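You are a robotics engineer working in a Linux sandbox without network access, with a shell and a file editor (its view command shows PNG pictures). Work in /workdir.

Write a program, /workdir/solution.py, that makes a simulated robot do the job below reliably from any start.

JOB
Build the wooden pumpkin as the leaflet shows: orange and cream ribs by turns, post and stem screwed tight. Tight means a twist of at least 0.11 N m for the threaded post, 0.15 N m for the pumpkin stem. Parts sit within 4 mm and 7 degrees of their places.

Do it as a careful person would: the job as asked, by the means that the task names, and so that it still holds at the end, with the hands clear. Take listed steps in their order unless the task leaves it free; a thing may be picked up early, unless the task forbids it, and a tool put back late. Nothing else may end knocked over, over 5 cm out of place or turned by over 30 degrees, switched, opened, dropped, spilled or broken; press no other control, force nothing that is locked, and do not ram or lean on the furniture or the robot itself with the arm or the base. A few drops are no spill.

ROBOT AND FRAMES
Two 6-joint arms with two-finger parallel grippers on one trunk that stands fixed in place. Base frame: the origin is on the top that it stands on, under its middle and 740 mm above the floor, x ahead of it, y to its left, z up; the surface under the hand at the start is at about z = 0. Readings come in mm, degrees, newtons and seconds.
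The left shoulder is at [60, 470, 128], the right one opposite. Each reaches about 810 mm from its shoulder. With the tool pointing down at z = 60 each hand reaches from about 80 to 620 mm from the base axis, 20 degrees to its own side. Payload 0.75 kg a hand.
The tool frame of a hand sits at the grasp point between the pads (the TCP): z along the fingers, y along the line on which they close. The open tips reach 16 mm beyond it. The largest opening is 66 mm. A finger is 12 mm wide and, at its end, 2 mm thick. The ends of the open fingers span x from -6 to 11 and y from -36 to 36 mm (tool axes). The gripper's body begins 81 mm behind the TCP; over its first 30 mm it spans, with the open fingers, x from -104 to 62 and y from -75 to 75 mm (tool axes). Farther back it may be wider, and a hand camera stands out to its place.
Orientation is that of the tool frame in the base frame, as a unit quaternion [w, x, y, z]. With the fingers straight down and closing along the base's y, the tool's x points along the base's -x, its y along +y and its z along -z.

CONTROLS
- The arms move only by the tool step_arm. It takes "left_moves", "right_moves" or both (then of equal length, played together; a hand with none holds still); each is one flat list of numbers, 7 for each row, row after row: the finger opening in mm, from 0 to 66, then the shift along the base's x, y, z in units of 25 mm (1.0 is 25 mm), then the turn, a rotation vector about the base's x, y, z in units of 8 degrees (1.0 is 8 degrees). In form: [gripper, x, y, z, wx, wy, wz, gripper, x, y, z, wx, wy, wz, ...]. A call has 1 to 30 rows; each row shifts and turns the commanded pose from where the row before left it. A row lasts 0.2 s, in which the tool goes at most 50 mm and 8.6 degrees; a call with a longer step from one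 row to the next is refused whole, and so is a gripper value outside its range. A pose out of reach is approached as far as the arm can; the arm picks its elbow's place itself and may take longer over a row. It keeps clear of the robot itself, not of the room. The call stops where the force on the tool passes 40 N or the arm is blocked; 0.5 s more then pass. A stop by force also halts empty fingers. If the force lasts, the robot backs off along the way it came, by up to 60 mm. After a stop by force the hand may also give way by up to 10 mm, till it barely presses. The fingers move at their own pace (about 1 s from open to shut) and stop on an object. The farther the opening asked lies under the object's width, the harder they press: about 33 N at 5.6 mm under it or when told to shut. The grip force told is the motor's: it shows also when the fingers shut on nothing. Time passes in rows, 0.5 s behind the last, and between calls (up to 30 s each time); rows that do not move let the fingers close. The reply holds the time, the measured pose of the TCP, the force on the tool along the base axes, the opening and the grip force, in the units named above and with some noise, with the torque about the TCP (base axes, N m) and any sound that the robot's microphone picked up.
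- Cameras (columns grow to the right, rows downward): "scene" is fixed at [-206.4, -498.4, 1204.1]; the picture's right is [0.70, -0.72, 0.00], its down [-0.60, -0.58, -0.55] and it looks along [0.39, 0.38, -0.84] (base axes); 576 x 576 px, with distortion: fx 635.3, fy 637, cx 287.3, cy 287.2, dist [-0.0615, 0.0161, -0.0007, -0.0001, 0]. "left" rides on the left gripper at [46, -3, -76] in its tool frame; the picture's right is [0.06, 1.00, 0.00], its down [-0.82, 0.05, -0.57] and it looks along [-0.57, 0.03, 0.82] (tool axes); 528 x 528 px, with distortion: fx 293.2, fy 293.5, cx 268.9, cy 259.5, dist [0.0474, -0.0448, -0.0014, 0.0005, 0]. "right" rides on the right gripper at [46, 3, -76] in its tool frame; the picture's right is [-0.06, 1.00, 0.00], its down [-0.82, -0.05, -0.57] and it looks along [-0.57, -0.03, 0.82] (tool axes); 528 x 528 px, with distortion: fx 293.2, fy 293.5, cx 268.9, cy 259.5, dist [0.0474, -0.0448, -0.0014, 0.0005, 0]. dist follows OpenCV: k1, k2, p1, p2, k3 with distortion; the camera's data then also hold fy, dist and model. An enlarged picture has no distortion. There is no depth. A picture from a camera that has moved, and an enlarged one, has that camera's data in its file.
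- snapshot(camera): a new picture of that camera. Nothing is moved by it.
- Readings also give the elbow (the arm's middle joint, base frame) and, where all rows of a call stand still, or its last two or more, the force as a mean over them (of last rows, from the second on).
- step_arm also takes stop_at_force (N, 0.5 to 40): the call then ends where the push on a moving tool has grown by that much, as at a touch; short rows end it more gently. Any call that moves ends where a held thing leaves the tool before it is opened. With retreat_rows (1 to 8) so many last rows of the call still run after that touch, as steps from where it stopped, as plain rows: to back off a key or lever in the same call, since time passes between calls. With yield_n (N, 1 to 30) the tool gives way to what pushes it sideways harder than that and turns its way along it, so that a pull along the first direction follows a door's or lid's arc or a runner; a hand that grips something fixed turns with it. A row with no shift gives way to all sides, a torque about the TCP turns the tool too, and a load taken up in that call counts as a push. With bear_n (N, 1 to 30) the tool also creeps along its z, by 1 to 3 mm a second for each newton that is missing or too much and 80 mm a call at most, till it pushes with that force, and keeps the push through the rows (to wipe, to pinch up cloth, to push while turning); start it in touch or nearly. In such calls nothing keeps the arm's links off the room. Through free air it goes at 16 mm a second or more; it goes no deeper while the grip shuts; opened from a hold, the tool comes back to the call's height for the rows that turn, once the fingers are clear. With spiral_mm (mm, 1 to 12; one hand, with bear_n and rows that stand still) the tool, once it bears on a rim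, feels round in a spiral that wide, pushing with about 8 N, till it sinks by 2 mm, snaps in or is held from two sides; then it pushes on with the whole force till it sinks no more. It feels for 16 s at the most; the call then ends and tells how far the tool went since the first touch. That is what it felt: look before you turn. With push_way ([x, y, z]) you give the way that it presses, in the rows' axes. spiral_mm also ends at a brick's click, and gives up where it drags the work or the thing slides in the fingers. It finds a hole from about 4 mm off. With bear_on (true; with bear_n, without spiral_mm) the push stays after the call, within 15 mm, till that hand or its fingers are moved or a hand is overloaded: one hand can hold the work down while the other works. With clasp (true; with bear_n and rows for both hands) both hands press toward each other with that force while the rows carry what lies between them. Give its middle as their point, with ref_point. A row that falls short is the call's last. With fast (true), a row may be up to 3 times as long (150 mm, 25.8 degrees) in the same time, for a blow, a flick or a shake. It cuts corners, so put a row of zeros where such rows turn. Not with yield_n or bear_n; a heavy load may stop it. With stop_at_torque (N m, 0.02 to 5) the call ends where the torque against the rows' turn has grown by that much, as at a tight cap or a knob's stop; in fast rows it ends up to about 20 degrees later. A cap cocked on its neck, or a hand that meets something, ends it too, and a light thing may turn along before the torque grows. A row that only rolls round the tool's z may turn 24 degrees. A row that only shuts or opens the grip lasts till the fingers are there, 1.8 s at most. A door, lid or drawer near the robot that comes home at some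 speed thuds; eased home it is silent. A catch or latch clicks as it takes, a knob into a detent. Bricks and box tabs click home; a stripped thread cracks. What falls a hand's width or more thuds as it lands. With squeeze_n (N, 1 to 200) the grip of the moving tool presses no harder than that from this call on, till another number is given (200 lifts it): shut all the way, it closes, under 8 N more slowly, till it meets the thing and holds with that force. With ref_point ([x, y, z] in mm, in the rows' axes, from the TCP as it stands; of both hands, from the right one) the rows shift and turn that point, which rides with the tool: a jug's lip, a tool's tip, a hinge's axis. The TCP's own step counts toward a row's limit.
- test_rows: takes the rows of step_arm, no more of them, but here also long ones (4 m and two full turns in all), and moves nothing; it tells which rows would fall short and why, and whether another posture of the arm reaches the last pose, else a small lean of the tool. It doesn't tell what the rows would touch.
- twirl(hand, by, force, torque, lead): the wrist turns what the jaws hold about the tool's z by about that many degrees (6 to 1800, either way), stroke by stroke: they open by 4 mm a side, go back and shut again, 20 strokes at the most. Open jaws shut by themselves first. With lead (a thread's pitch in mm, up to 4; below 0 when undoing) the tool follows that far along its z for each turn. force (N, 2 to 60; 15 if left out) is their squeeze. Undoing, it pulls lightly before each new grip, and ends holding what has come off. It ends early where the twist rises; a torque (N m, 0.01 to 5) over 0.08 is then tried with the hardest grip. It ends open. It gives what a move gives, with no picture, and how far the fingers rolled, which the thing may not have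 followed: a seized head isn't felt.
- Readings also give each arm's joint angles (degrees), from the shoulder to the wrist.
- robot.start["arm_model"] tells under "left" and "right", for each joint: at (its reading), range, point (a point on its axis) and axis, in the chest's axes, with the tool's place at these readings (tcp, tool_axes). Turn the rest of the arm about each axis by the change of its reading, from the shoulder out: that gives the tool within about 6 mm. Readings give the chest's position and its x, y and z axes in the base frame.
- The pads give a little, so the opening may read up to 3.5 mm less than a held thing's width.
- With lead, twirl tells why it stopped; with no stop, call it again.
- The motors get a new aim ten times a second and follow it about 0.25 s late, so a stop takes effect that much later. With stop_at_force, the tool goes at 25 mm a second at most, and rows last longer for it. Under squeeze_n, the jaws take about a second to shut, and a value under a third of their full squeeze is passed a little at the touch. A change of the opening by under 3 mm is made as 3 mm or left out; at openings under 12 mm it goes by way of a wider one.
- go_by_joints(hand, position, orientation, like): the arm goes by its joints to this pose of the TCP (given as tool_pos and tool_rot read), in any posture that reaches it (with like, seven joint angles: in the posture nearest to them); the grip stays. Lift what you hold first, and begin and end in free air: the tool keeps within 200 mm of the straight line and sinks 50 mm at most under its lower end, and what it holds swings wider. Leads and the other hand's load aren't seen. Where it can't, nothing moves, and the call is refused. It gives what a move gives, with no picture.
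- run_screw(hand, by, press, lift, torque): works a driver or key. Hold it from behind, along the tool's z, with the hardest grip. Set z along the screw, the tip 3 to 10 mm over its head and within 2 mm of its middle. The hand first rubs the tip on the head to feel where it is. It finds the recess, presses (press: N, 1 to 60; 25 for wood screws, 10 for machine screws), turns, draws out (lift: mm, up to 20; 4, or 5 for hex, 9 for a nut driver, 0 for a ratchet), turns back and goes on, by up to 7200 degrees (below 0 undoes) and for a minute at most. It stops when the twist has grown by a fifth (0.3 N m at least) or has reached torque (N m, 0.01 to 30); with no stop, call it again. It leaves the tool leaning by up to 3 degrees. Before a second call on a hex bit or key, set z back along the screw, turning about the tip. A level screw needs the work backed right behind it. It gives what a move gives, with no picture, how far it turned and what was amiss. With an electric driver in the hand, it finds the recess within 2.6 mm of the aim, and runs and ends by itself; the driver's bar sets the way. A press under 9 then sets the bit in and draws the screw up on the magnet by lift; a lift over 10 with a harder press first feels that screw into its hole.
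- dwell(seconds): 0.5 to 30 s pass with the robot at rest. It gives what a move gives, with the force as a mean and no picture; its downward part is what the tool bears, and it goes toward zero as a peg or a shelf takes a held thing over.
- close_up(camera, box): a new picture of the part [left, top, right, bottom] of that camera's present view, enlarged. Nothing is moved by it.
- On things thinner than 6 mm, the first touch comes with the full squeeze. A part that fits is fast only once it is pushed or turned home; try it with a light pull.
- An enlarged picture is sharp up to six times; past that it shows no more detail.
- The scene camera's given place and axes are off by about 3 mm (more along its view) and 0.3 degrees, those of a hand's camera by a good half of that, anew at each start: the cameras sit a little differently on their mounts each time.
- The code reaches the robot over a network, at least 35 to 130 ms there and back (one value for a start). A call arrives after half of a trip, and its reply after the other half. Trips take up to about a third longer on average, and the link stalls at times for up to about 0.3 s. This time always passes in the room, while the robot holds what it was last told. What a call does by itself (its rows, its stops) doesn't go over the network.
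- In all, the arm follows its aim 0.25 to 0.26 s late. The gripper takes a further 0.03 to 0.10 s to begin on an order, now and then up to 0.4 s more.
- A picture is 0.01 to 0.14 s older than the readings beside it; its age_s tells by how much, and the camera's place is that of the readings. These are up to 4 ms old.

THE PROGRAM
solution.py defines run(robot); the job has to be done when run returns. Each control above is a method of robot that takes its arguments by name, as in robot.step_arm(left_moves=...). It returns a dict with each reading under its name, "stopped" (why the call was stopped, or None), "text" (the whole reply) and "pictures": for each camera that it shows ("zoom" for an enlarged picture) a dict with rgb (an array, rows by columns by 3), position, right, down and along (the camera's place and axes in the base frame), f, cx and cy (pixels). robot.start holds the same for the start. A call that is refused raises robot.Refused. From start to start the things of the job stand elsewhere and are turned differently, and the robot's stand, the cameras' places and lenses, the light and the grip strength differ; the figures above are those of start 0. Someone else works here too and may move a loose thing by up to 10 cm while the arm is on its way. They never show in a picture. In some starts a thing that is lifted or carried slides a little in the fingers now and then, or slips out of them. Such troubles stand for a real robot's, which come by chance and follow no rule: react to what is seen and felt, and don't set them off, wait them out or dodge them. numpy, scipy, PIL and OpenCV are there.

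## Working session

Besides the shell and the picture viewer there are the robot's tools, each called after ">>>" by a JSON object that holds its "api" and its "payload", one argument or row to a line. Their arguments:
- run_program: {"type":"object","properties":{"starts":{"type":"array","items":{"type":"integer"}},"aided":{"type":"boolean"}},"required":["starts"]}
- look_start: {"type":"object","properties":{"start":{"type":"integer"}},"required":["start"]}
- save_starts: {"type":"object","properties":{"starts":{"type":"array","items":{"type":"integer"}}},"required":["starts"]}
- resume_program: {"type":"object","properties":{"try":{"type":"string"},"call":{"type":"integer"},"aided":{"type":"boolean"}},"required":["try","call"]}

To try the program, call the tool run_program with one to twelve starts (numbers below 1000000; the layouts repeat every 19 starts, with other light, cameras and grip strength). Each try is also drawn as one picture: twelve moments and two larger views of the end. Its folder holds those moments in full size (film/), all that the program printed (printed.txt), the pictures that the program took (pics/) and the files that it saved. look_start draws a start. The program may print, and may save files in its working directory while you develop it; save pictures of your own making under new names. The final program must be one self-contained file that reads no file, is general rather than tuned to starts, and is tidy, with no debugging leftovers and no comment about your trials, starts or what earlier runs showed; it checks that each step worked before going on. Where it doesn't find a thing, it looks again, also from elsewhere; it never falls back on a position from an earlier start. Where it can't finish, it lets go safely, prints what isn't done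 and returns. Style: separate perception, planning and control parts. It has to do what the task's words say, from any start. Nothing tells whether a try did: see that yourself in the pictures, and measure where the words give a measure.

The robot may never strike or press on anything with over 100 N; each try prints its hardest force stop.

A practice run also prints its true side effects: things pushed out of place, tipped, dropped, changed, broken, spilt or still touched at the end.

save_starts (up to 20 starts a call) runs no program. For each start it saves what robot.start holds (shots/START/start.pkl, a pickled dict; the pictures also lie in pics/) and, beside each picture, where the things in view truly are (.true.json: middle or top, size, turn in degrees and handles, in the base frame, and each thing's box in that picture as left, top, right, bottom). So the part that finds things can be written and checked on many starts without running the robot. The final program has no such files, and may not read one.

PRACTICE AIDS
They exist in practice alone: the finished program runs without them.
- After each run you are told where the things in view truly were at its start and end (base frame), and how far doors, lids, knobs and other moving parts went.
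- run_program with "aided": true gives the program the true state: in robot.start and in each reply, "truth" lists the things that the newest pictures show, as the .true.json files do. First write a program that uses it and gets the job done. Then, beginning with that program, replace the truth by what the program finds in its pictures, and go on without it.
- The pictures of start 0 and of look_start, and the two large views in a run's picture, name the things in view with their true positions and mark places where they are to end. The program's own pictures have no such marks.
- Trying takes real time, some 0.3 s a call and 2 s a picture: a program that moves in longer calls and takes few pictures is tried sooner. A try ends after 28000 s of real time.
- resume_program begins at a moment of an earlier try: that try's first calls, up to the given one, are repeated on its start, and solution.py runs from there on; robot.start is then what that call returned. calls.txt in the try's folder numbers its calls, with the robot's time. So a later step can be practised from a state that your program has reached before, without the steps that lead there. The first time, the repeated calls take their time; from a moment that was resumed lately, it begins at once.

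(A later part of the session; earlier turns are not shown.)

View /workdir/runs/071_start288419/film.png

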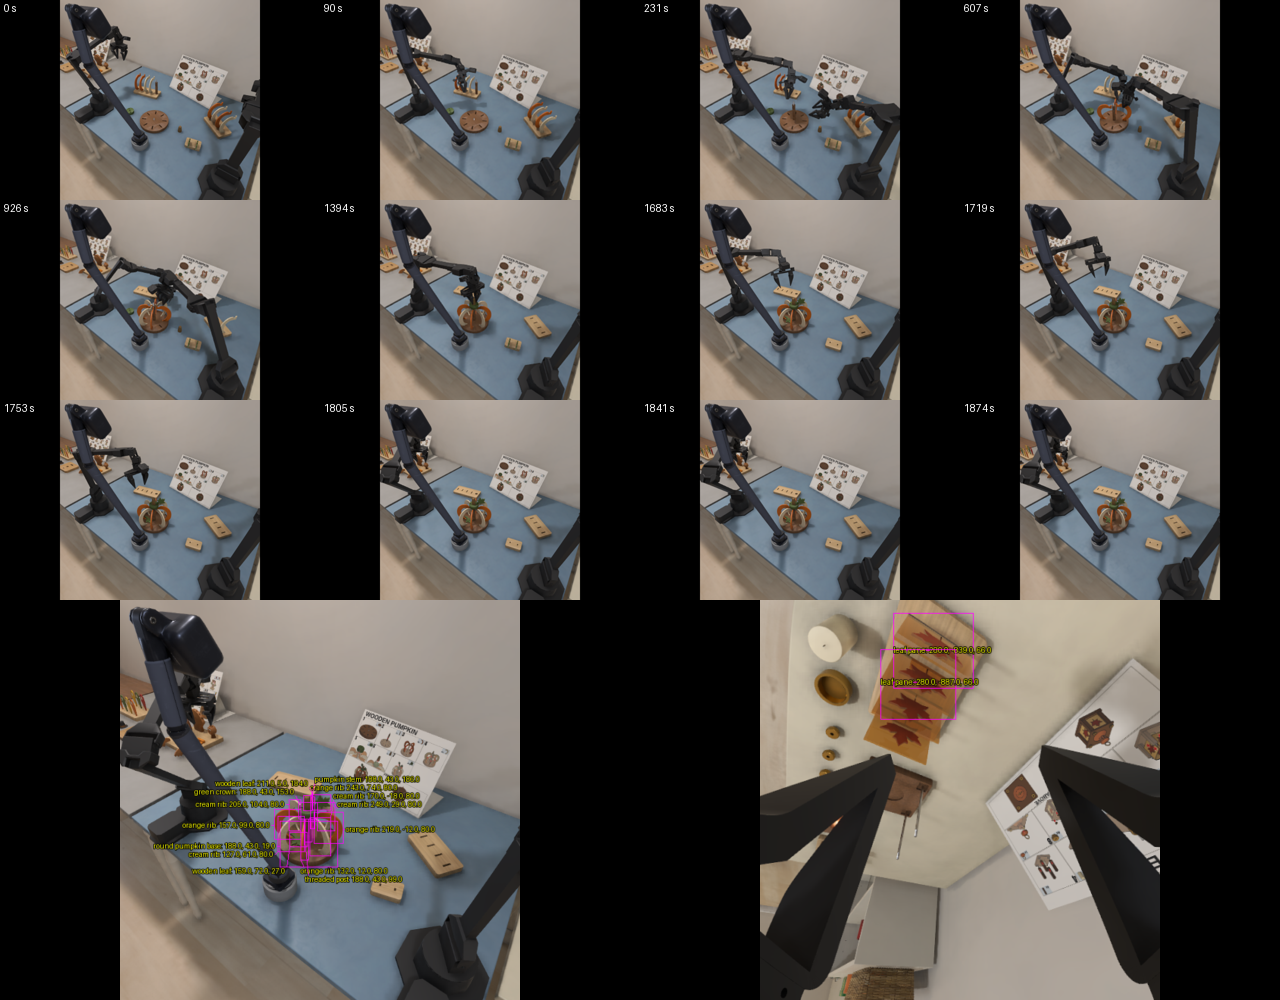

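```bash
cd /workdir && wc -l runs/071_start288419/calls.txt && tail -150 runs/071_start288419/calls.txt | cut -c1-150 && ls runs/071_start288419/pics | tail -70
```

```text
1457 runs/071_start288419/calls.txt
1308 1632.8 s step_arm
1309 1633.8 s step_arm
1310 1634.8 s step_arm
1311 1635.8 s step_arm
1312 1636.8 s step_arm
1313 1637.7 s step_arm
1314 1638.7 s step_arm
1315 1639.7 s step_arm
1316 1640.7 s step_arm
1317 1641.7 s step_arm
1318 1641.7 s close_up
1319 1641.8 s close_up
1320 1641.9 s close_up
1321 1644.2 s step_arm
1322 1646.0 s step_arm
1323 1646.0 s close_up
1324 1646.1 s close_up
1325 1646.2 s close_up
1326 1647.9 s step_arm
1327 1649.7 s step_arm
1328 1655.3 s step_arm
1329 1660.2 s step_arm
1330 1664.5 s step_arm
1331 1664.6 s close_up
1332 1665.0 s close_up
1333 1665.1 s close_up
1334 1665.2 s snapshot
1335 1665.4 s close_up
1336 1668.1 s step_arm
1337 1671.2 s step_arm
1338 1671.3 s snapshot
1339 1671.5 s close_up
1340 1673.9 s step_arm
1341 1676.5 s step_arm
1342 1676.6 s snapshot
1343 1676.7 s close_up
1344 1682.9 s step_arm
1345 1683.0 s snapshot
1346 1683.1 s close_up
1347 1683.3 s snapshot
1348 1690.8 s close_up
1349 1690.9 s close_up
1350 1692.4 s step_arm
1351 1698.4 s step_arm
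1352 1700.6 s step_arm
1353 1700.7 s close_up
1354 1701.1 s close_up
1355 1701.2 s close_up
1356 1701.3 s snapshot
1357 1701.5 s close_up
1358 1704.1 s step_arm
1359 1707.1 s step_arm
1360 1707.2 s snapshot
1361 1707.3 s close_up
1362 1709.8 s step_arm
1363 1712.4 s step_arm
1364 1712.5 s snapshot
1365 1712.6 s close_up
1366 1718.8 s step_arm
1367 1718.9 s snapshot
1368 1719.0 s close_up
1369 1719.2 s snapshot
1370 1726.6 s close_up
1371 1726.7 s close_up
1372 1733.2 s step_arm
1373 1735.4 s step_arm
1374 1735.4 s close_up
1375 1735.9 s close_up
1376 1736.0 s close_up
1377 1736.2 s snapshot
1378 1736.3 s close_up
1379 1739.0 s step_arm
1380 1742.0 s step_arm
1381 1742.0 s snapshot
1382 1742.2 s close_up
1383 1744.6 s step_arm
1384 1747.2 s step_arm
1385 1747.3 s snapshot
1386 1747.4 s close_up
1387 1753.1 s step_arm
1388 1753.2 s snapshot
1389 1753.3 s close_up
1390 1753.4 s snapshot
1391 1760.9 s close_up
1392 1761.0 s close_up
1393 1767.0 s step_arm
1394 1769.2 s step_arm
1395 1769.2 s close_up
1396 1769.7 s close_up
1397 1769.9 s close_up
1398 1770.0 s snapshot
1399 1770.1 s close_up
1400 1772.8 s step_arm
1401 1776.0 s step_arm
1402 1776.1 s snapshot
1403 1776.2 s close_up
1404 1778.7 s step_arm
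1405 1781.3 s step_arm
1406 1781.3 s snapshot
1407 1781.5 s close_up
1408 1787.7 s step_arm
1409 1787.8 s snapshot
1410 1787.9 s close_up
1411 1788.0 s snapshot
1412 1795.5 s close_up
1413 1795.6 s close_up
1414 1802.1 s step_arm
1415 1804.3 s step_arm
1416 1804.4 s close_up
1417 1804.8 s close_up
1418 1805.0 s close_up
1419 1805.1 s snapshot
1420 1805.2 s close_up
1421 1807.9 s step_arm
1422 1811.1 s step_arm
1423 1811.2 s snapshot
1424 1811.3 s close_up
1425 1813.8 s step_arm
1426 1816.4 s step_arm
1427 1816.5 s snapshot
1428 1816.6 s close_up
1429 1822.8 s step_arm
1430 1822.9 s snapshot
1431 1823.0 s close_up
1432 1823.2 s snapshot
1433 1831.0 s close_up
1434 1831.1 s close_up
1435 1837.7 s step_arm
1436 1839.9 s step_arm
1437 1839.9 s close_up
1438 1840.4 s close_up
1439 1840.5 s close_up
1440 1840.7 s snapshot
1441 1840.8 s close_up
1442 1843.5 s step_arm
1443 1846.5 s step_arm
1444 1846.5 s snapshot
1445 1846.7 s close_up
1446 1849.1 s step_arm
1447 1851.7 s step_arm
1448 1851.8 s snapshot
1449 1851.9 s close_up
1450 1857.6 s step_arm
1451 1857.7 s snapshot
1452 1857.8 s close_up
1453 1857.9 s snapshot
1454 1865.7 s close_up
1455 1865.7 s close_up
1456 1871.5 s step_arm
1457 1873.7 s step_arm
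892_zoom.json
892_zoom.png
893_zoom.json
893_zoom.png
898_zoom.json
898_zoom.png
899_zoom.json
899_zoom.png
900_zoom.json
900_zoom.png
915_zoom.json
915_zoom.png
916_zoom.json
916_zoom.png
917_zoom.json
917_zoom.png
921_zoom.json
921_zoom.png
922_zoom.json
922_zoom.png
923_zoom.json
923_zoom.png
925_zoom.json
925_zoom.png
928_zoom.json
928_zoom.png
945_zoom.json
945_zoom.png
946_zoom.json
946_zoom.png
947_zoom.json
947_zoom.png
948_zoom.json
948_zoom.png
951_zoom.json
951_zoom.png
953_zoom.json
953_zoom.png
957_zoom.json
957_zoom.png
958_zoom.json
958_zoom.png
959_zoom.json
959_zoom.png
960_scene.json
960_scene.png
961_zoom.json
961_zoom.png
964_right.json
964_right.png
965_zoom.json
965_zoom.png
966_zoom.json
966_zoom.png
968_zoom.json
968_zoom.png
972_zoom.json
972_zoom.png
991_zoom.json
991_zoom.png
992_zoom.json
992_zoom.png
993_zoom.json
993_zoom.png
996_zoom.json
996_zoom.png
997_zoom.json
997_zoom.png
998_zoom.json
998_zoom.png
```

```bash
cd /workdir && sed -n 1170,1330p runs/071_start288419/calls.txt | awk '{printf "%s:%s:%s  ", $1,$2,substr($4,1,5)} NR%8==0{print ""}'; echo; ls runs/071_start288419/pics | grep png | awk -F_ '$1>1180 && $1<1335' | tr '\n' ' '; cat mont.py
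```

```text
1170:1447.4:close  1171:1453.9:step_  1172:1459.7:step_  1173:1466.2:step_  1174:1466.3:close  1175:1466.4:close  1176:1466.5:close  1177:1468.4:step_  
1178:1469.4:step_  1179:1470.4:step_  1180:1470.5:close  1181:1470.5:close  1182:1470.6:close  1183:1472.4:step_  1184:1473.3:step_  1185:1473.4:close  
1186:1473.5:close  1187:1473.6:close  1188:1475.3:step_  1189:1476.3:step_  1190:1477.3:step_  1191:1478.3:step_  1192:1479.3:step_  1193:1480.2:step_  
1194:1481.2:step_  1195:1482.3:step_  1196:1483.2:step_  1197:1484.2:step_  1198:1485.2:step_  1199:1486.2:step_  1200:1487.2:step_  1201:1488.3:step_  
1202:1489.3:step_  1203:1490.3:step_  1204:1490.3:close  1205:1490.4:close  1206:1490.5:close  1207:1492.2:step_  1208:1493.2:step_  1209:1495.0:step_  
1210:1495.1:close  1211:1495.2:close  1212:1495.2:close  1213:1500.3:step_  1214:1500.4:close  1215:1504.8:step_  1216:1508.8:step_  1217:1508.8:close  
1218:1510.1:step_  1219:1511.1:step_  1220:1512.8:step_  1221:1513.8:step_  1222:1514.8:step_  1223:1515.8:step_  1224:1517.0:step_  1225:1518.0:step_  
1226:1519.0:step_  1227:1519.9:step_  1228:1520.9:step_  1229:1521.9:step_  1230:1522.9:step_  1231:1524.3:step_  1232:1524.4:close  1233:1524.5:close  
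1234:1531.2:step_  1235:1533.9:step_  1236:1534.0:close  1237:1534.1:close  1238:1534.2:close  1239:1541.3:step_  1240:1546.7:step_  1241:1546.8:close  
1242:1547.2:close  1243:1547.3:close  1244:1553.1:step_  1245:1554.3:step_  1246:1558.9:step_  1247:1559.0:close  1248:1559.1:close  1249:1559.2:close  
1250:1561.0:step_  1251:1561.1:close  1252:1561.2:close  1253:1561.3:close  1254:1564.5:step_  1255:1566.1:step_  1256:1567.0:step_  1257:1568.0:step_  
1258:1569.0:step_  1259:1570.2:step_  1260:1571.4:step_  1261:1573.8:step_  1262:1580.2:step_  1263:1582.8:step_  1264:1582.9:close  1265:1583.0:close  
1266:1583.0:close  1267:1585.3:step_  1268:1586.3:step_  1269:1587.2:step_  1270:1587.3:close  1271:1587.4:close  1272:1587.5:close  1273:1588.8:step_  
1274:1589.8:step_  1275:1591.3:step_  1276:1592.3:step_  1277:1593.3:step_  1278:1594.3:step_  1279:1595.4:step_  1280:1596.4:step_  1281:1597.5:step_  
1282:1598.7:step_  1283:1601.1:step_  1284:1605.7:step_  1285:1610.1:step_  1286:1611.4:step_  1287:1614.9:step_  1288:1614.9:close  1289:1615.0:close  
1290:1615.1:close  1291:1618.3:step_  1292:1619.3:step_  1293:1620.3:step_  1294:1620.3:close  1295:1620.4:close  1296:1620.5:close  1297:1623.4:step_  
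1298:1624.4:step_  1299:1625.4:step_  1300:1626.3:step_  1301:1626.4:close  1302:1626.5:close  1303:1626.6:close  1304:1628.9:step_  1305:1629.9:step_  
1306:1630.9:step_  1307:1631.8:step_  1308:1632.8:step_  1309:1633.8:step_  1310:1634.8:step_  1311:1635.8:step_  1312:1636.8:step_  1313:1637.7:step_  
1314:1638.7:step_  1315:1639.7:step_  1316:1640.7:step_  1317:1641.7:step_  1318:1641.7:close  1319:1641.8:close  1320:1641.9:close  1321:1644.2:step_  
1322:1646.0:step_  1323:1646.0:close  1324:1646.1:close  1325:1646.2:close  1326:1647.9:step_  1327:1649.7:step_  1328:1655.3:step_  1329:1660.2:step_  
1330:1664.5:step_  
1203_zoom.png 1204_zoom.png 1206_zoom.png 1207_zoom.png 1209_zoom.png 1212_zoom.png 1227_zoom.png 1228_zoom.png 1232_zoom.png 1233_zoom.png 1234_zoom.png 1239_zoom.png 1240_zoom.png 1241_zoom.png 1244_zoom.png 1245_zoom.png 1246_zoom.png 1263_zoom.png 1264_zoom.png 1265_zoom.png 1269_zoom.png 1270_zoom.png 1271_zoom.png 1273_zoom.png 1276_zoom.png 1291_zoom.png 1292_zoom.png 1295_zoom.png 1296_zoom.png 1297_zoom.png 1301_zoom.png 1302_zoom.png 1303_zoom.png 1307_zoom.png 1308_zoom.png 1309_zoom.png 1311_zoom.png 1312_zoom.png 1313_zoom.png 1324_zoom.png 1325_zoom.png 1326_zoom.png 1330_zoom.png 1331_zoom.png 1332_zoom.png import sys, numpy as np
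from PIL import Image
def mont(files,out,cols=3,size=None):
    ims=[Image.open(f).convert('RGB') if isinstance(f,str) else Image.fromarray(f) for f in files]
    if size is None: size=max(max(i.size) for i in ims)
    rows=(len(ims)+cols-1)//cols
    M=Image.new('RGB',(cols*size,rows*size))
    for k,i in enumerate(ims):
        s=size/max(i.size)
        M.paste(i.resize((int(i.size[0]*s),int(i.size[1]*s)),Image.LANCZOS),((k%cols)*size,(k//cols)*size))
    M.save(out)
if __name__=='__main__':
    mont(sys.argv[4:],sys.argv[1],int(sys.argv[2]),int(sys.argv[3]) or None)
```

```bash
cd /workdir && P=runs/071_start288419/pics; ls $P | grep png | awk -F_ '$1>1330 && $1<1400' | tr '\n' ' '; python3 mont.py /tmp/m1.png 6 300 $(for n in 1263 1264 1265 1269 1270 1271 1273 1276 1291 1292 1295 1296 1297 1301 1302 1303 1307 1308 1309 1311 1312 1313 1324 1325 1326 1330 1331 1332; do echo $P/${n}_zoom.png; done); cat $P/1263_zoom.json
```

```text
1331_zoom.png 1332_zoom.png 1348_zoom.png 1349_zoom.png 1350_zoom.png 1354_zoom.png 1355_zoom.png 1356_zoom.png 1361_zoom.png 1362_zoom.png 1363_zoom.png 1379_zoom.png 1380_zoom.png 1381_zoom.png 1384_zoom.png 1385_zoom.png 1386_zoom.png 1392_zoom.png 1393_zoom.png 1394_zoom.png 1395_scene.png 1396_zoom.png 1399_scene.png {"position": [-361.4, -423.2, 767.0], "right": [0.606, -0.7955, 0.0], "down": [-0.4947, -0.3769, -0.7831], "along": [0.6229, 0.4745, -0.622], "f": 2622.9, "cx": 320.2, "cy": 233.7, "age_s": 0.023}
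```

View /tmp/m1.png

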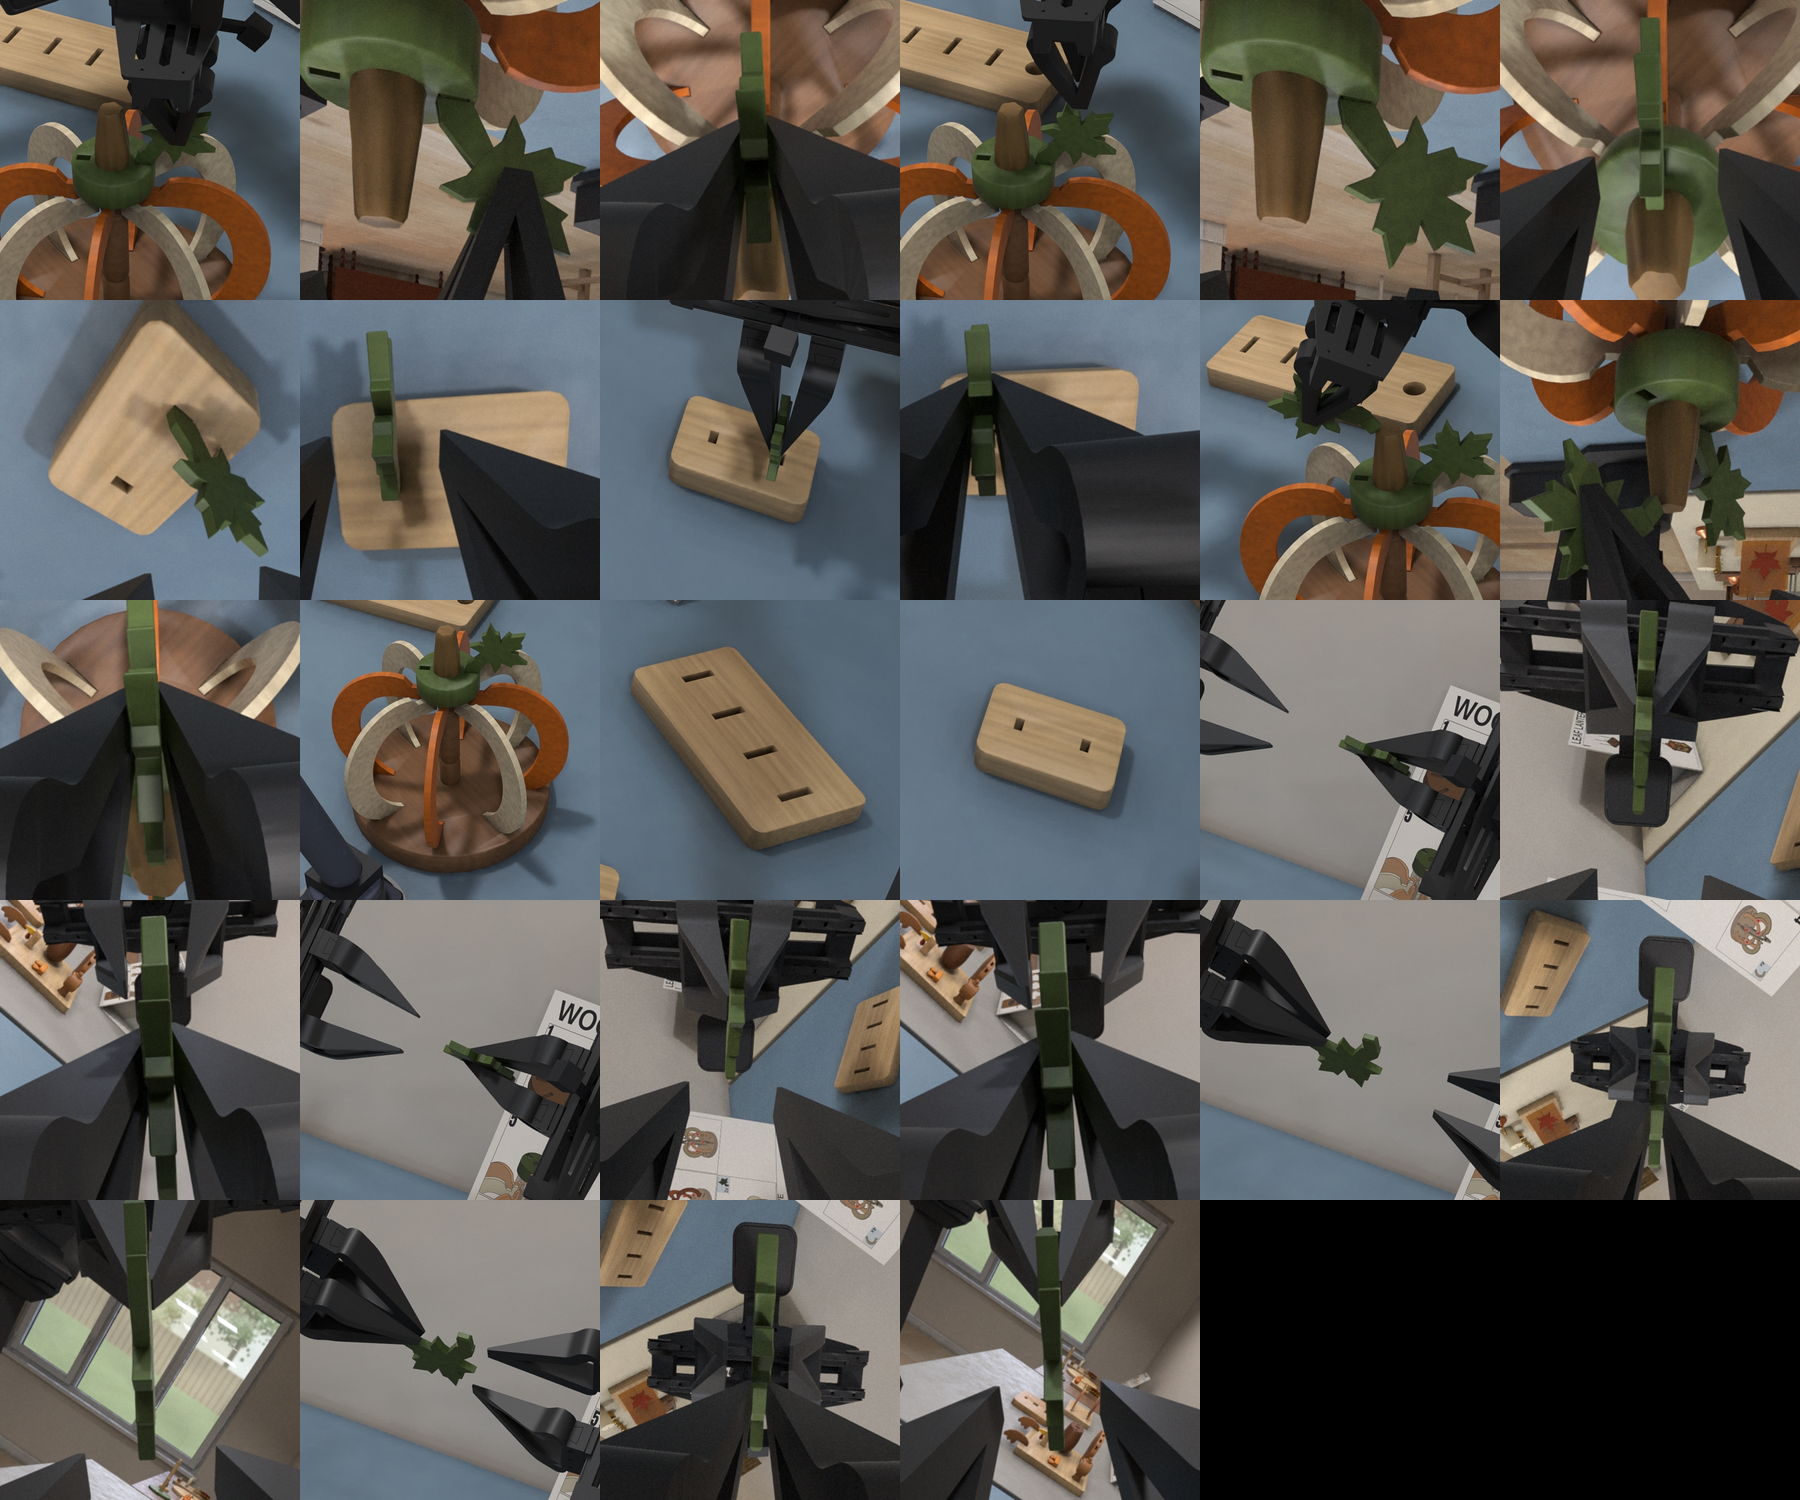

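```bash
cd /workdir && P=runs/071_start288419/pics; python3 mont.py /tmp/m1.png 4 420 $(for n in 1348 1349 1350 1354 1355 1356 1361 1362 1363 1379 1380 1381 1384 1385 1386 1392; do echo $P/${n}_zoom.png; done)
```

```text
(no output)
```

View /tmp/m1.png

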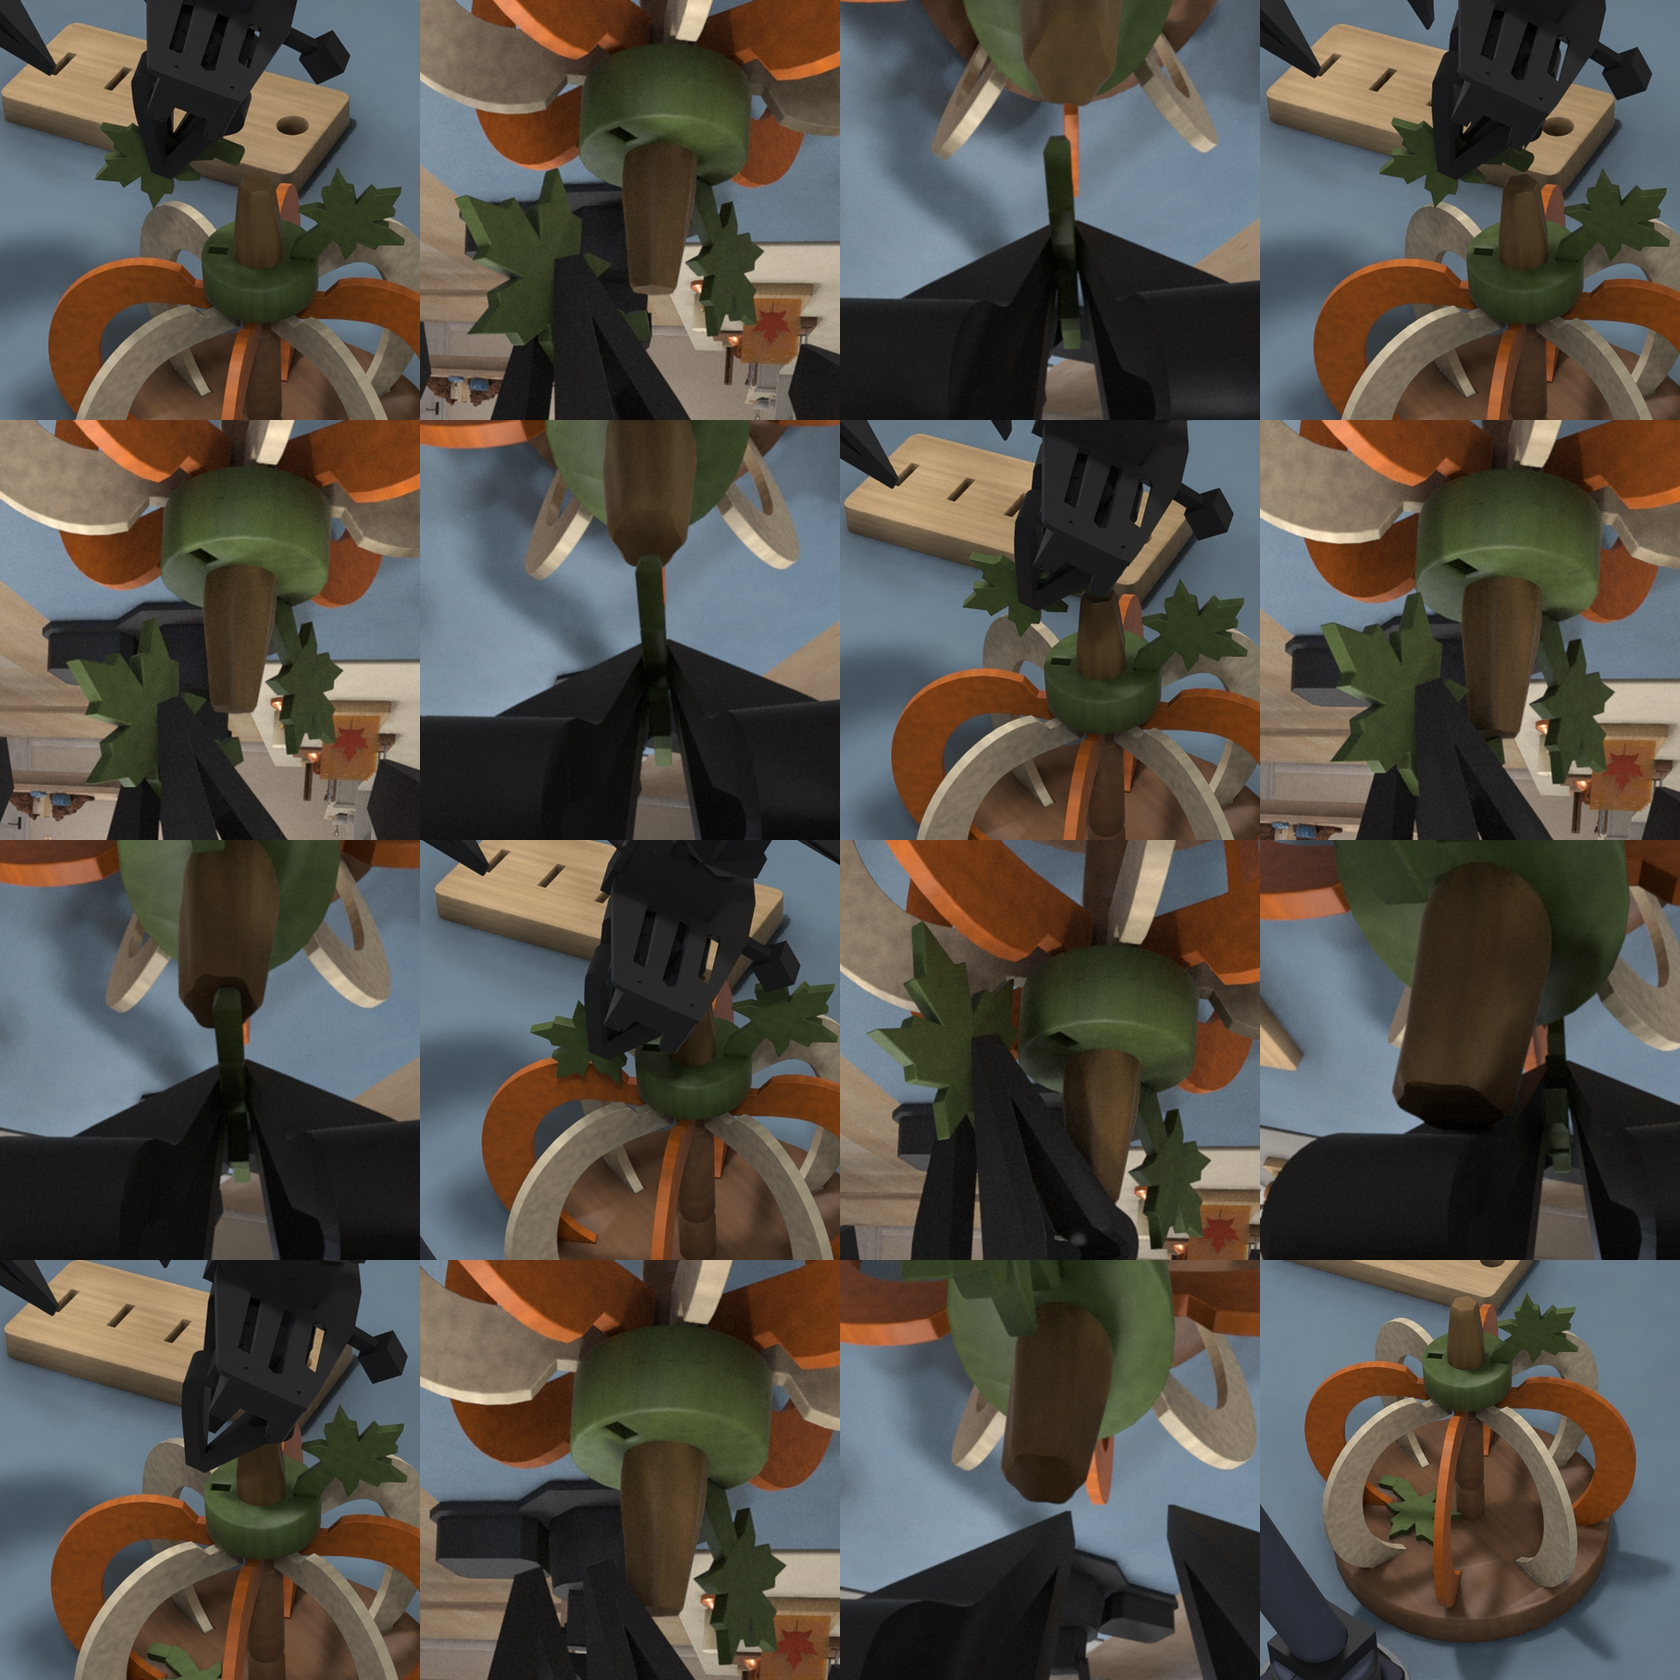

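```bash
cd /workdir && cat src/j_eyes.py
```

```text
# =====================================================================================
# Perception: keeping the world in line with what the cameras show
# =====================================================================================

class Camera:
    """The scene camera, or the one on an arm."""

    def __init__(self, robot, name, arm=None):
        picture = robot.start["pictures"][name]
        self.robot, self.name = robot, name
        self.frame = arm.eye if arm else Frame(picture_pose(picture))
        self.lens = View(picture, self.frame, np.zeros(3) if arm else None)

    def faces(self, point):
        return self.lens.contains(self.lens.project(point))

    def view(self, points=None, margin=12.0):
        """A new picture: the whole one, or an enlarged one of these points."""
        if points is None:
            picture = self.robot.snapshot(camera=self.name)["pictures"][self.name]
        else:
            size = self.lens.size[0]
            pixels = np.clip(self.lens.project(points), 0, size)
            half = np.ptp(pixels, axis=0).max() / 2 + margin * self.lens.scale(points.mean(0))
            half = np.clip(half, size / 12, size / 2 - 1)
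            middle = np.clip((pixels.min(0) + pixels.max(0)) / 2, half, size - half)
            box = np.r_[middle - half, middle + half].tolist()
            picture = self.robot.close_up(camera=self.name, box=box)["pictures"]["zoom"]
        return View(picture, self.frame, self.lens.table_colour)


class Eyes:
    """Finds things and measures their poses, and with them those of the hands."""
    HAND_SLACK = (1.5, 1.5, 1.5, 0.5, 0.5, 0.5)
    SCENE_SLACK = (0.5, 0.5, 2, 0.1, 0.1, 0.05)
    RANGE_SLACK = (0, 0, 10, 0, 0, 0)
    PAD_SLACK = (3, 1, 3, 1, 4, 1)
    SEATED_SLACK = (0.3, 0.3, 0.5, 1, 1, 1)
    SCREW_SLACK = (0.3, 0.3, 1, 0.3, 0.3, 0)
    LOOSE_SLACK = (4, 4, 4, 5, 5, 5)
    TABLE = (330, 0), (330, 560)

    def __init__(self, robot, world, arms):
        self.world, self.arms = world, arms
        self.scene = Camera(robot, "scene")
        self.cameras = {arm: Camera(robot, arm.side, arm) for arm in arms}

    def balls(self):
        return np.concatenate([arm.balls() for arm in self.arms])

    def blockers(self):
        return Blockers(self.world.bodies(), self.balls())

    def holder(self, thing):
        return next((arm for arm in self.arms if arm.pads is thing.frame.parent), None)

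    def fit(self, views, things, reach=4.0, loose=()):
        """Fit things to the views. If the first is free to turn and its slots do not show, search for them."""
        fit, thing = self.fit_edges(views, things, reach, loose), things[0]
        free = thing in loose or len(things) == 1 and not self.holder(thing)
        shown, fitted = fit.support(thing.body, rims=True), [frame.local for frame in fit.frames]
        if free and thing.kind.slots and shown < 0.6:
            thing.frame.put(slots_found(views, self.blockers(), thing.world(), *thing.kind.slots))
            turned = self.fit_edges(views, things, 3, loose)
            if turned.support(thing.body, rims=True) > shown + 0.1:
                turned.starts = fit.starts
                return turned
            self.restore(fit.frames, fitted)
        return fit

    def fit_edges(self, views, things, reach, loose):
        """Fit things, the hands that hold or see them and the scene camera to the views."""
        slacks = {}
        for thing in things:
            holder = self.holder(thing)
            if holder:
                slacks.update({holder.pads: self.PAD_SLACK, holder.tool: self.HAND_SLACK})
            elif thing in loose or thing.askew and thing.frame.parent is None:
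                slacks[thing.frame] = self.LOOSE_SLACK * np.array([1, 1, 1, 1, 1, not thing.kind.threaded])
            elif thing.frame.parent:
                seat = self.world.mounted.get(thing, thing.home)
                thing.frame.local = seat @ from_twist(0.8 * to_twist(inverse(seat) @ thing.frame.local))
                slacks[thing.frame] = self.SCREW_SLACK if thing.kind.threaded else self.SEATED_SLACK
            else:
                steep = np.abs(thing.world()[2, :3]) > 0.9
                slacks[thing.frame] = np.r_[reach * ~steep, 2 * reach * steep]
        for view in views:
            if view.frame.parent:
                slacks[view.frame.parent] = self.HAND_SLACK
            elif len(views) > 1:
                slacks[view.frame] = self.SCENE_SLACK
            elif self.world.base in things:
                slacks[view.frame] = self.RANGE_SLACK
        fit = Fit(views, [body for thing in things for body in thing.bodies], slacks, self.blockers(), reach)
        for arm in self.arms:
            arm.keep_fit()
        return fit

    def restore(self, frames, places):
        for frame, place in zip(frames, places):
            frame.local = place
        for arm in self.arms:
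            arm.keep_fit()

    def undo(self, fit):
        self.restore(fit.frames, fit.starts)

    def searcher(self, view, thing, floors=()):
        """A search for a thing, with what it bears, where the view shows nothing else that is known.

        It may lie on the bodies `floors`, so these count only where they show their own colour.
        """
        group = self.world.group(thing)
        others = self.world.bodies(without=group)
        taken = view.covered([body for body in others if body.material and body not in floors])
        for body in set(floors) & set(others):
            taken |= view.covered([body]) & (view.mask(body.material) > 0.15 * view.mask(thing.body.material))
        return Search(view, thing.frame, [member.body for member in group], view.covered(others, self.balls()), taken)

    def search(self, view, thing, area):
        """Scores and poses of a thing on the table, best first."""
        search, rests = self.searcher(view, thing), thing.kind.rests
        if len(self.world.group(thing)) > 1:
            rests = spun(rests[0], 12)
        found = search.on_ground(rests, area)
        sides_up = {tuple(place[2].round(1)): place for _, place in found[::-1]}
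        places = distinct([place for _, place in found[:5]] + list(sides_up.values()))
        steps = [search.step / 2, search.step / 2, 0, 0, 0, 6 * (len(rests) > 1)]
        return ranked(polish([search], place, steps, pose(place[:3, :3].T)) for place in places) or [(0.0, None)]

    def search_askew(self, views, part, area):
        """Scores and poses of a part that leans on something or has dropped straight down, best first."""
        floors = [thing.body for thing in (self.world.base, *self.world.holders)]
        searches, middle = [self.searcher(view, part, floors) for view in views], part.body.shape.middle
        rated = [(np.mean([search.rate(place[None], 0.6 * search.step) for search in searches]), place)
                 for _, place in in_the_air(searches, area)[:500]]
        places = [place for _, place in ranked(rated)[:24]] + [shift(z=-drop) @ part.world() for drop in (0, 15, 30)]
        steps = [0.7 * searches[0].step] * 3 + [8, 8, 8 * (not part.kind.threaded)]
        return ranked(polish(searches, place, steps, shift(*middle)) for place in places)

    def search_on_base(self, part):
        """Scores and poses, best first, of a part that lies on the base and has its colour."""
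        base = self.world.base
        if part.material != base.material or base in self.world.missing:
            return []
        view = self.scene.view(base.points(), margin=50)
        search = EdgeSearch(view, part.frame, [part.body], view.covered(balls=self.balls()))
        found = search.on_ground([shift(z=BASE_TOP) @ rest for rest in part.kind.rests],
                                 (base.world()[:2, 3], (170, 170)))
        return ranked(polish([search], place, (2, 2, 0, 0, 0, 3), pose(place[:3, :3].T, part.body.shape.middle))
                      for score, place in found[:6] if score > 0.6)

    def in_sight(self, thing):
        """Whether the scene camera should see most of a thing and what it bears."""
        group = self.world.group(thing)
        points = np.concatenate([thinned(member.points(), 20) for member in group])
        blockers = Blockers(self.world.bodies(without=group), self.balls())
        return blockers.hide(points, self.scene.lens.eye()).mean() < 0.3

    def absent(self, thing):
        """The parts on a thing that the scene camera should see and does not."""
        group = self.world.group(thing)
        fit = self.fit([self.scene.view(np.concatenate([member.points() for member in group]))], group)
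        return [part for part in group[1:] if self.in_sight(part) and fit.support(part.body) < 0.25]

    def measure(self, views, thing):
        """Fit a thing that stands free, with what it bears, to some views. Tells how well it shows, up to 1."""
        group = self.world.group(thing)
        fit = self.fit(views, group, reach=9)
        rims = [fit.support(thing.body, rims=True)] if thing.kind.slots and len(group) == 1 else []
        return np.mean([fit.support(*member.bodies) for member in group] + rims) * self.world.rests(thing)

    def confirm(self, cameras, thing, places, least=0.45):
        """Put a thing at the best of some poses close together and tell how well it shows; 0 if under `least`."""
        group, results = self.world.group(thing), []
        frames = [member.frame for member in group] + [self.scene.frame] + [arm.tool for arm in self.arms]
        starts = [frame.local for frame in frames]
        thing.frame.put(places[0])
        points = np.concatenate([member.points() for member in group])
        views = [camera.view(points, margin=25) for camera in cameras]
        for place in places:
            thing.frame.put(place)
            results.append((self.measure(views, thing) - tilt(place) / 3000, [frame.local for frame in frames]))
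            self.restore(frames, starts)
        support, found = max(results, key=first)
        if support < least:
            return 0.0
        self.restore(frames, found)
        return support

    def confirm_best(self, cameras, thing, found, least=0.45):
        """Confirm a thing at the best of the poses that a search has found, or at a good one beside it."""
        best, middle = found[0][0], thing.body.shape.middle
        if best < 0.2:
            return 0.0
        places = [place for score, place in found
                  if score > 0.7 * best and length(carry(place, middle) - carry(found[0][1], middle)) < 30]
        places = distinct([place @ flip for place in places[:6] for flip in thing.kind.flips])
        return self.confirm(cameras, thing, places, least)

    def shows_at(self, camera, part, onto, place):
        """Put a stray part at a place on another thing if it shows there; say whether it does."""
        carrier, last = self.world.carrier(onto), part.world()
        if carrier in self.world.missing:
            return False
        part.frame.parent, part.frame.local = onto.frame, place
        fit = self.fit([camera.view(np.r_[part.points(), onto.points()])], self.world.group(carrier))
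        shows = fit.support(part.body) > 0.55
        if not shows:
            self.undo(fit)
            part.frame.parent, part.frame.local = None, last
        return shows

    def spot(self, camera, view, thing, area):
        """Put a thing where it shows in an area, and say whether that is sure.

        Only a hand's camera sees a part askew, or is trusted where it shows poorly.
        """
        thing.askew = False
        cameras = list(dict.fromkeys([camera, self.scene]))
        support = self.confirm_best(cameras, thing, self.search(view, thing, area))
        if support < 0.7 and thing.kind.grasps:
            if camera is self.scene:
                return False
            thing.askew = True
            found = self.search_on_base(thing) or self.search_askew([view, self.scene.view()], thing, area)
            thing.askew = bool(self.confirm_best(cameras, thing, found, max(support + 0.05, 0.55)))
        return support > 0 or thing.askew

    def find(self, camera, area=TABLE):
        """Look for the missing things in one picture; first the large ones, and those that show best."""
        view, missing = camera.view(), self.world.missing
        scores = {thing: self.search(view, thing, area)[0][0] + thing.body.shape.radius / 200 for thing in missing}
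        for thing in sorted(missing, key=lambda thing: (bool(thing.kind.grasps), bool(thing.holder), -scores[thing])):
            missing.remove(thing)
            at_home = thing.holder and self.shows_at(camera, thing, thing.holder, thing.home)
            if not (at_home or self.spot(camera, view, thing, area)):
                missing.append(thing)

    def note_leaflet(self):
        view = self.scene.view()
        outline = find_leaflet(view, view.covered(balls=self.balls()))
        if outline is not None:
            self.world.place_leaflet(outline)

    def sight_base(self, arm):
        """Calibrate an arm by where the base shows its camera to be; say whether the base shows."""
        camera, base = self.cameras[arm], self.world.base
        view = camera.view()
        if not camera.lens.table_colour.any():
            view.table_colour = camera.lens.table_colour = view.find_table_colour()
        view.frame = Frame(arm.eye.world())
        search = Search(view, base.frame, [base.body], view.covered(balls=self.balls()))
        _, place = polish([search], base.world(), (16, 16, 0, 0, 0, 0))
        place = slots_found([view], Blockers(), place, *BASE_KIND.slots)
        view.frame.put(base.world() @ inverse(place) @ view.frame.world())
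        blockers = Blockers(self.world.bodies(), placed(self.balls(), view.frame.world() @ inverse(arm.eye.world())))
        for reach in (10, 3):
            fit = Fit([view], base.bodies, {view.frame: (25, 25, 25, 6, 6, 6)}, blockers, reach)
        if min(fit.support(base.body), fit.support(base.body, rims=True)) < 0.55:
            return False
        arm.calibration.learn(arm.read, view.frame.world(), np.linalg.inv(fit.information))
        arm.refresh()
        return True

    def aim_scene(self):
        """Correct the scene camera by the base; say whether the base still shows where it was."""
        base = self.world.base
        view = self.scene.view(base.points(), margin=30)
        fit = Fit([view], base.bodies, {view.frame: (3, 3, 5, 0.3, 0.3, 0.3)}, self.blockers(), reach=12)
        shows = max(fit.support(base.body), fit.support(base.body, rims=True)) > 0.5
        if not shows:
            self.undo(fit)
        return shows

    def look_at(self, arm, part):
        """Measure a part, and what it stands in, from the arm's camera; say whether it shows where it should."""
        carrier = self.world.carrier(part)
        things, points = self.world.group(carrier), np.r_[part.points(), carrier.points()]
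        views = [camera.view(points) for camera in [self.cameras[arm]] + [self.scene] * carrier.askew]
        for reach in (4, 9):
            fit = self.fit(views, things, reach)
            if fit.support(part.body, view=views[0]) > 0.55 - 0.01 * reach:
                return True
            self.undo(fit)
        return False

    def has_risen(self, arm, holder, by):
        """Whether a holder shows higher up than where it stood."""
        places = np.array([holder.world(), shift(z=by) @ holder.world()])
        points = np.r_[holder.points(), holder.points() + by * UP]
        views = [camera.view(points) for camera in (self.scene, self.cameras[arm])]
        stayed, risen = np.mean([self.searcher(view, holder).rate(places, 3.0) for view in views], 0)
        return risen > stayed

    def gauge(self, part, onto, target, loose=()):
        """Measure a part against the thing that takes it, near the point `target`, with all the cameras."""
        things = list(dict.fromkeys([part, *self.world.group(self.world.carrier(onto))]))
        points = np.r_[part.points(), target + 45 * np.r_[np.eye(3)[:2], -np.eye(3)[:2]]]
        views = [camera.view(points) for camera in (self.scene, *self.cameras.values()) if camera.faces(target)]
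        fit = self.fit(views, things, 5, loose)
        if fit.support(part.body) < 0.7 and self.holder(part):
            support, pads = fit.support(part.body), self.holder(part).pads
            before = pads.local
            self.trace_slip(views, part)
            fit = self.fit(views, things, 5)
            if fit.support(part.body) < support:
                pads.local = before
                fit = self.fit(views, things, 2)
        return fit

    def trace_slip(self, views, part):
        """Search for how a held part has slid and turned between the pads."""
        pads, pivot = self.holder(part).pads, inverse(part.frame.local)
        searches = [self.searcher(view, part) for view in views]
        starts = [pads.world() @ turn(y=angle) @ part.frame.local for angle in (0, -15, 15)]
        _, place = max((polish(searches, start, (4, 0, 4, 0, 5, 0), pivot) for start in starts), key=first)
        pads.put(place @ pivot)
```

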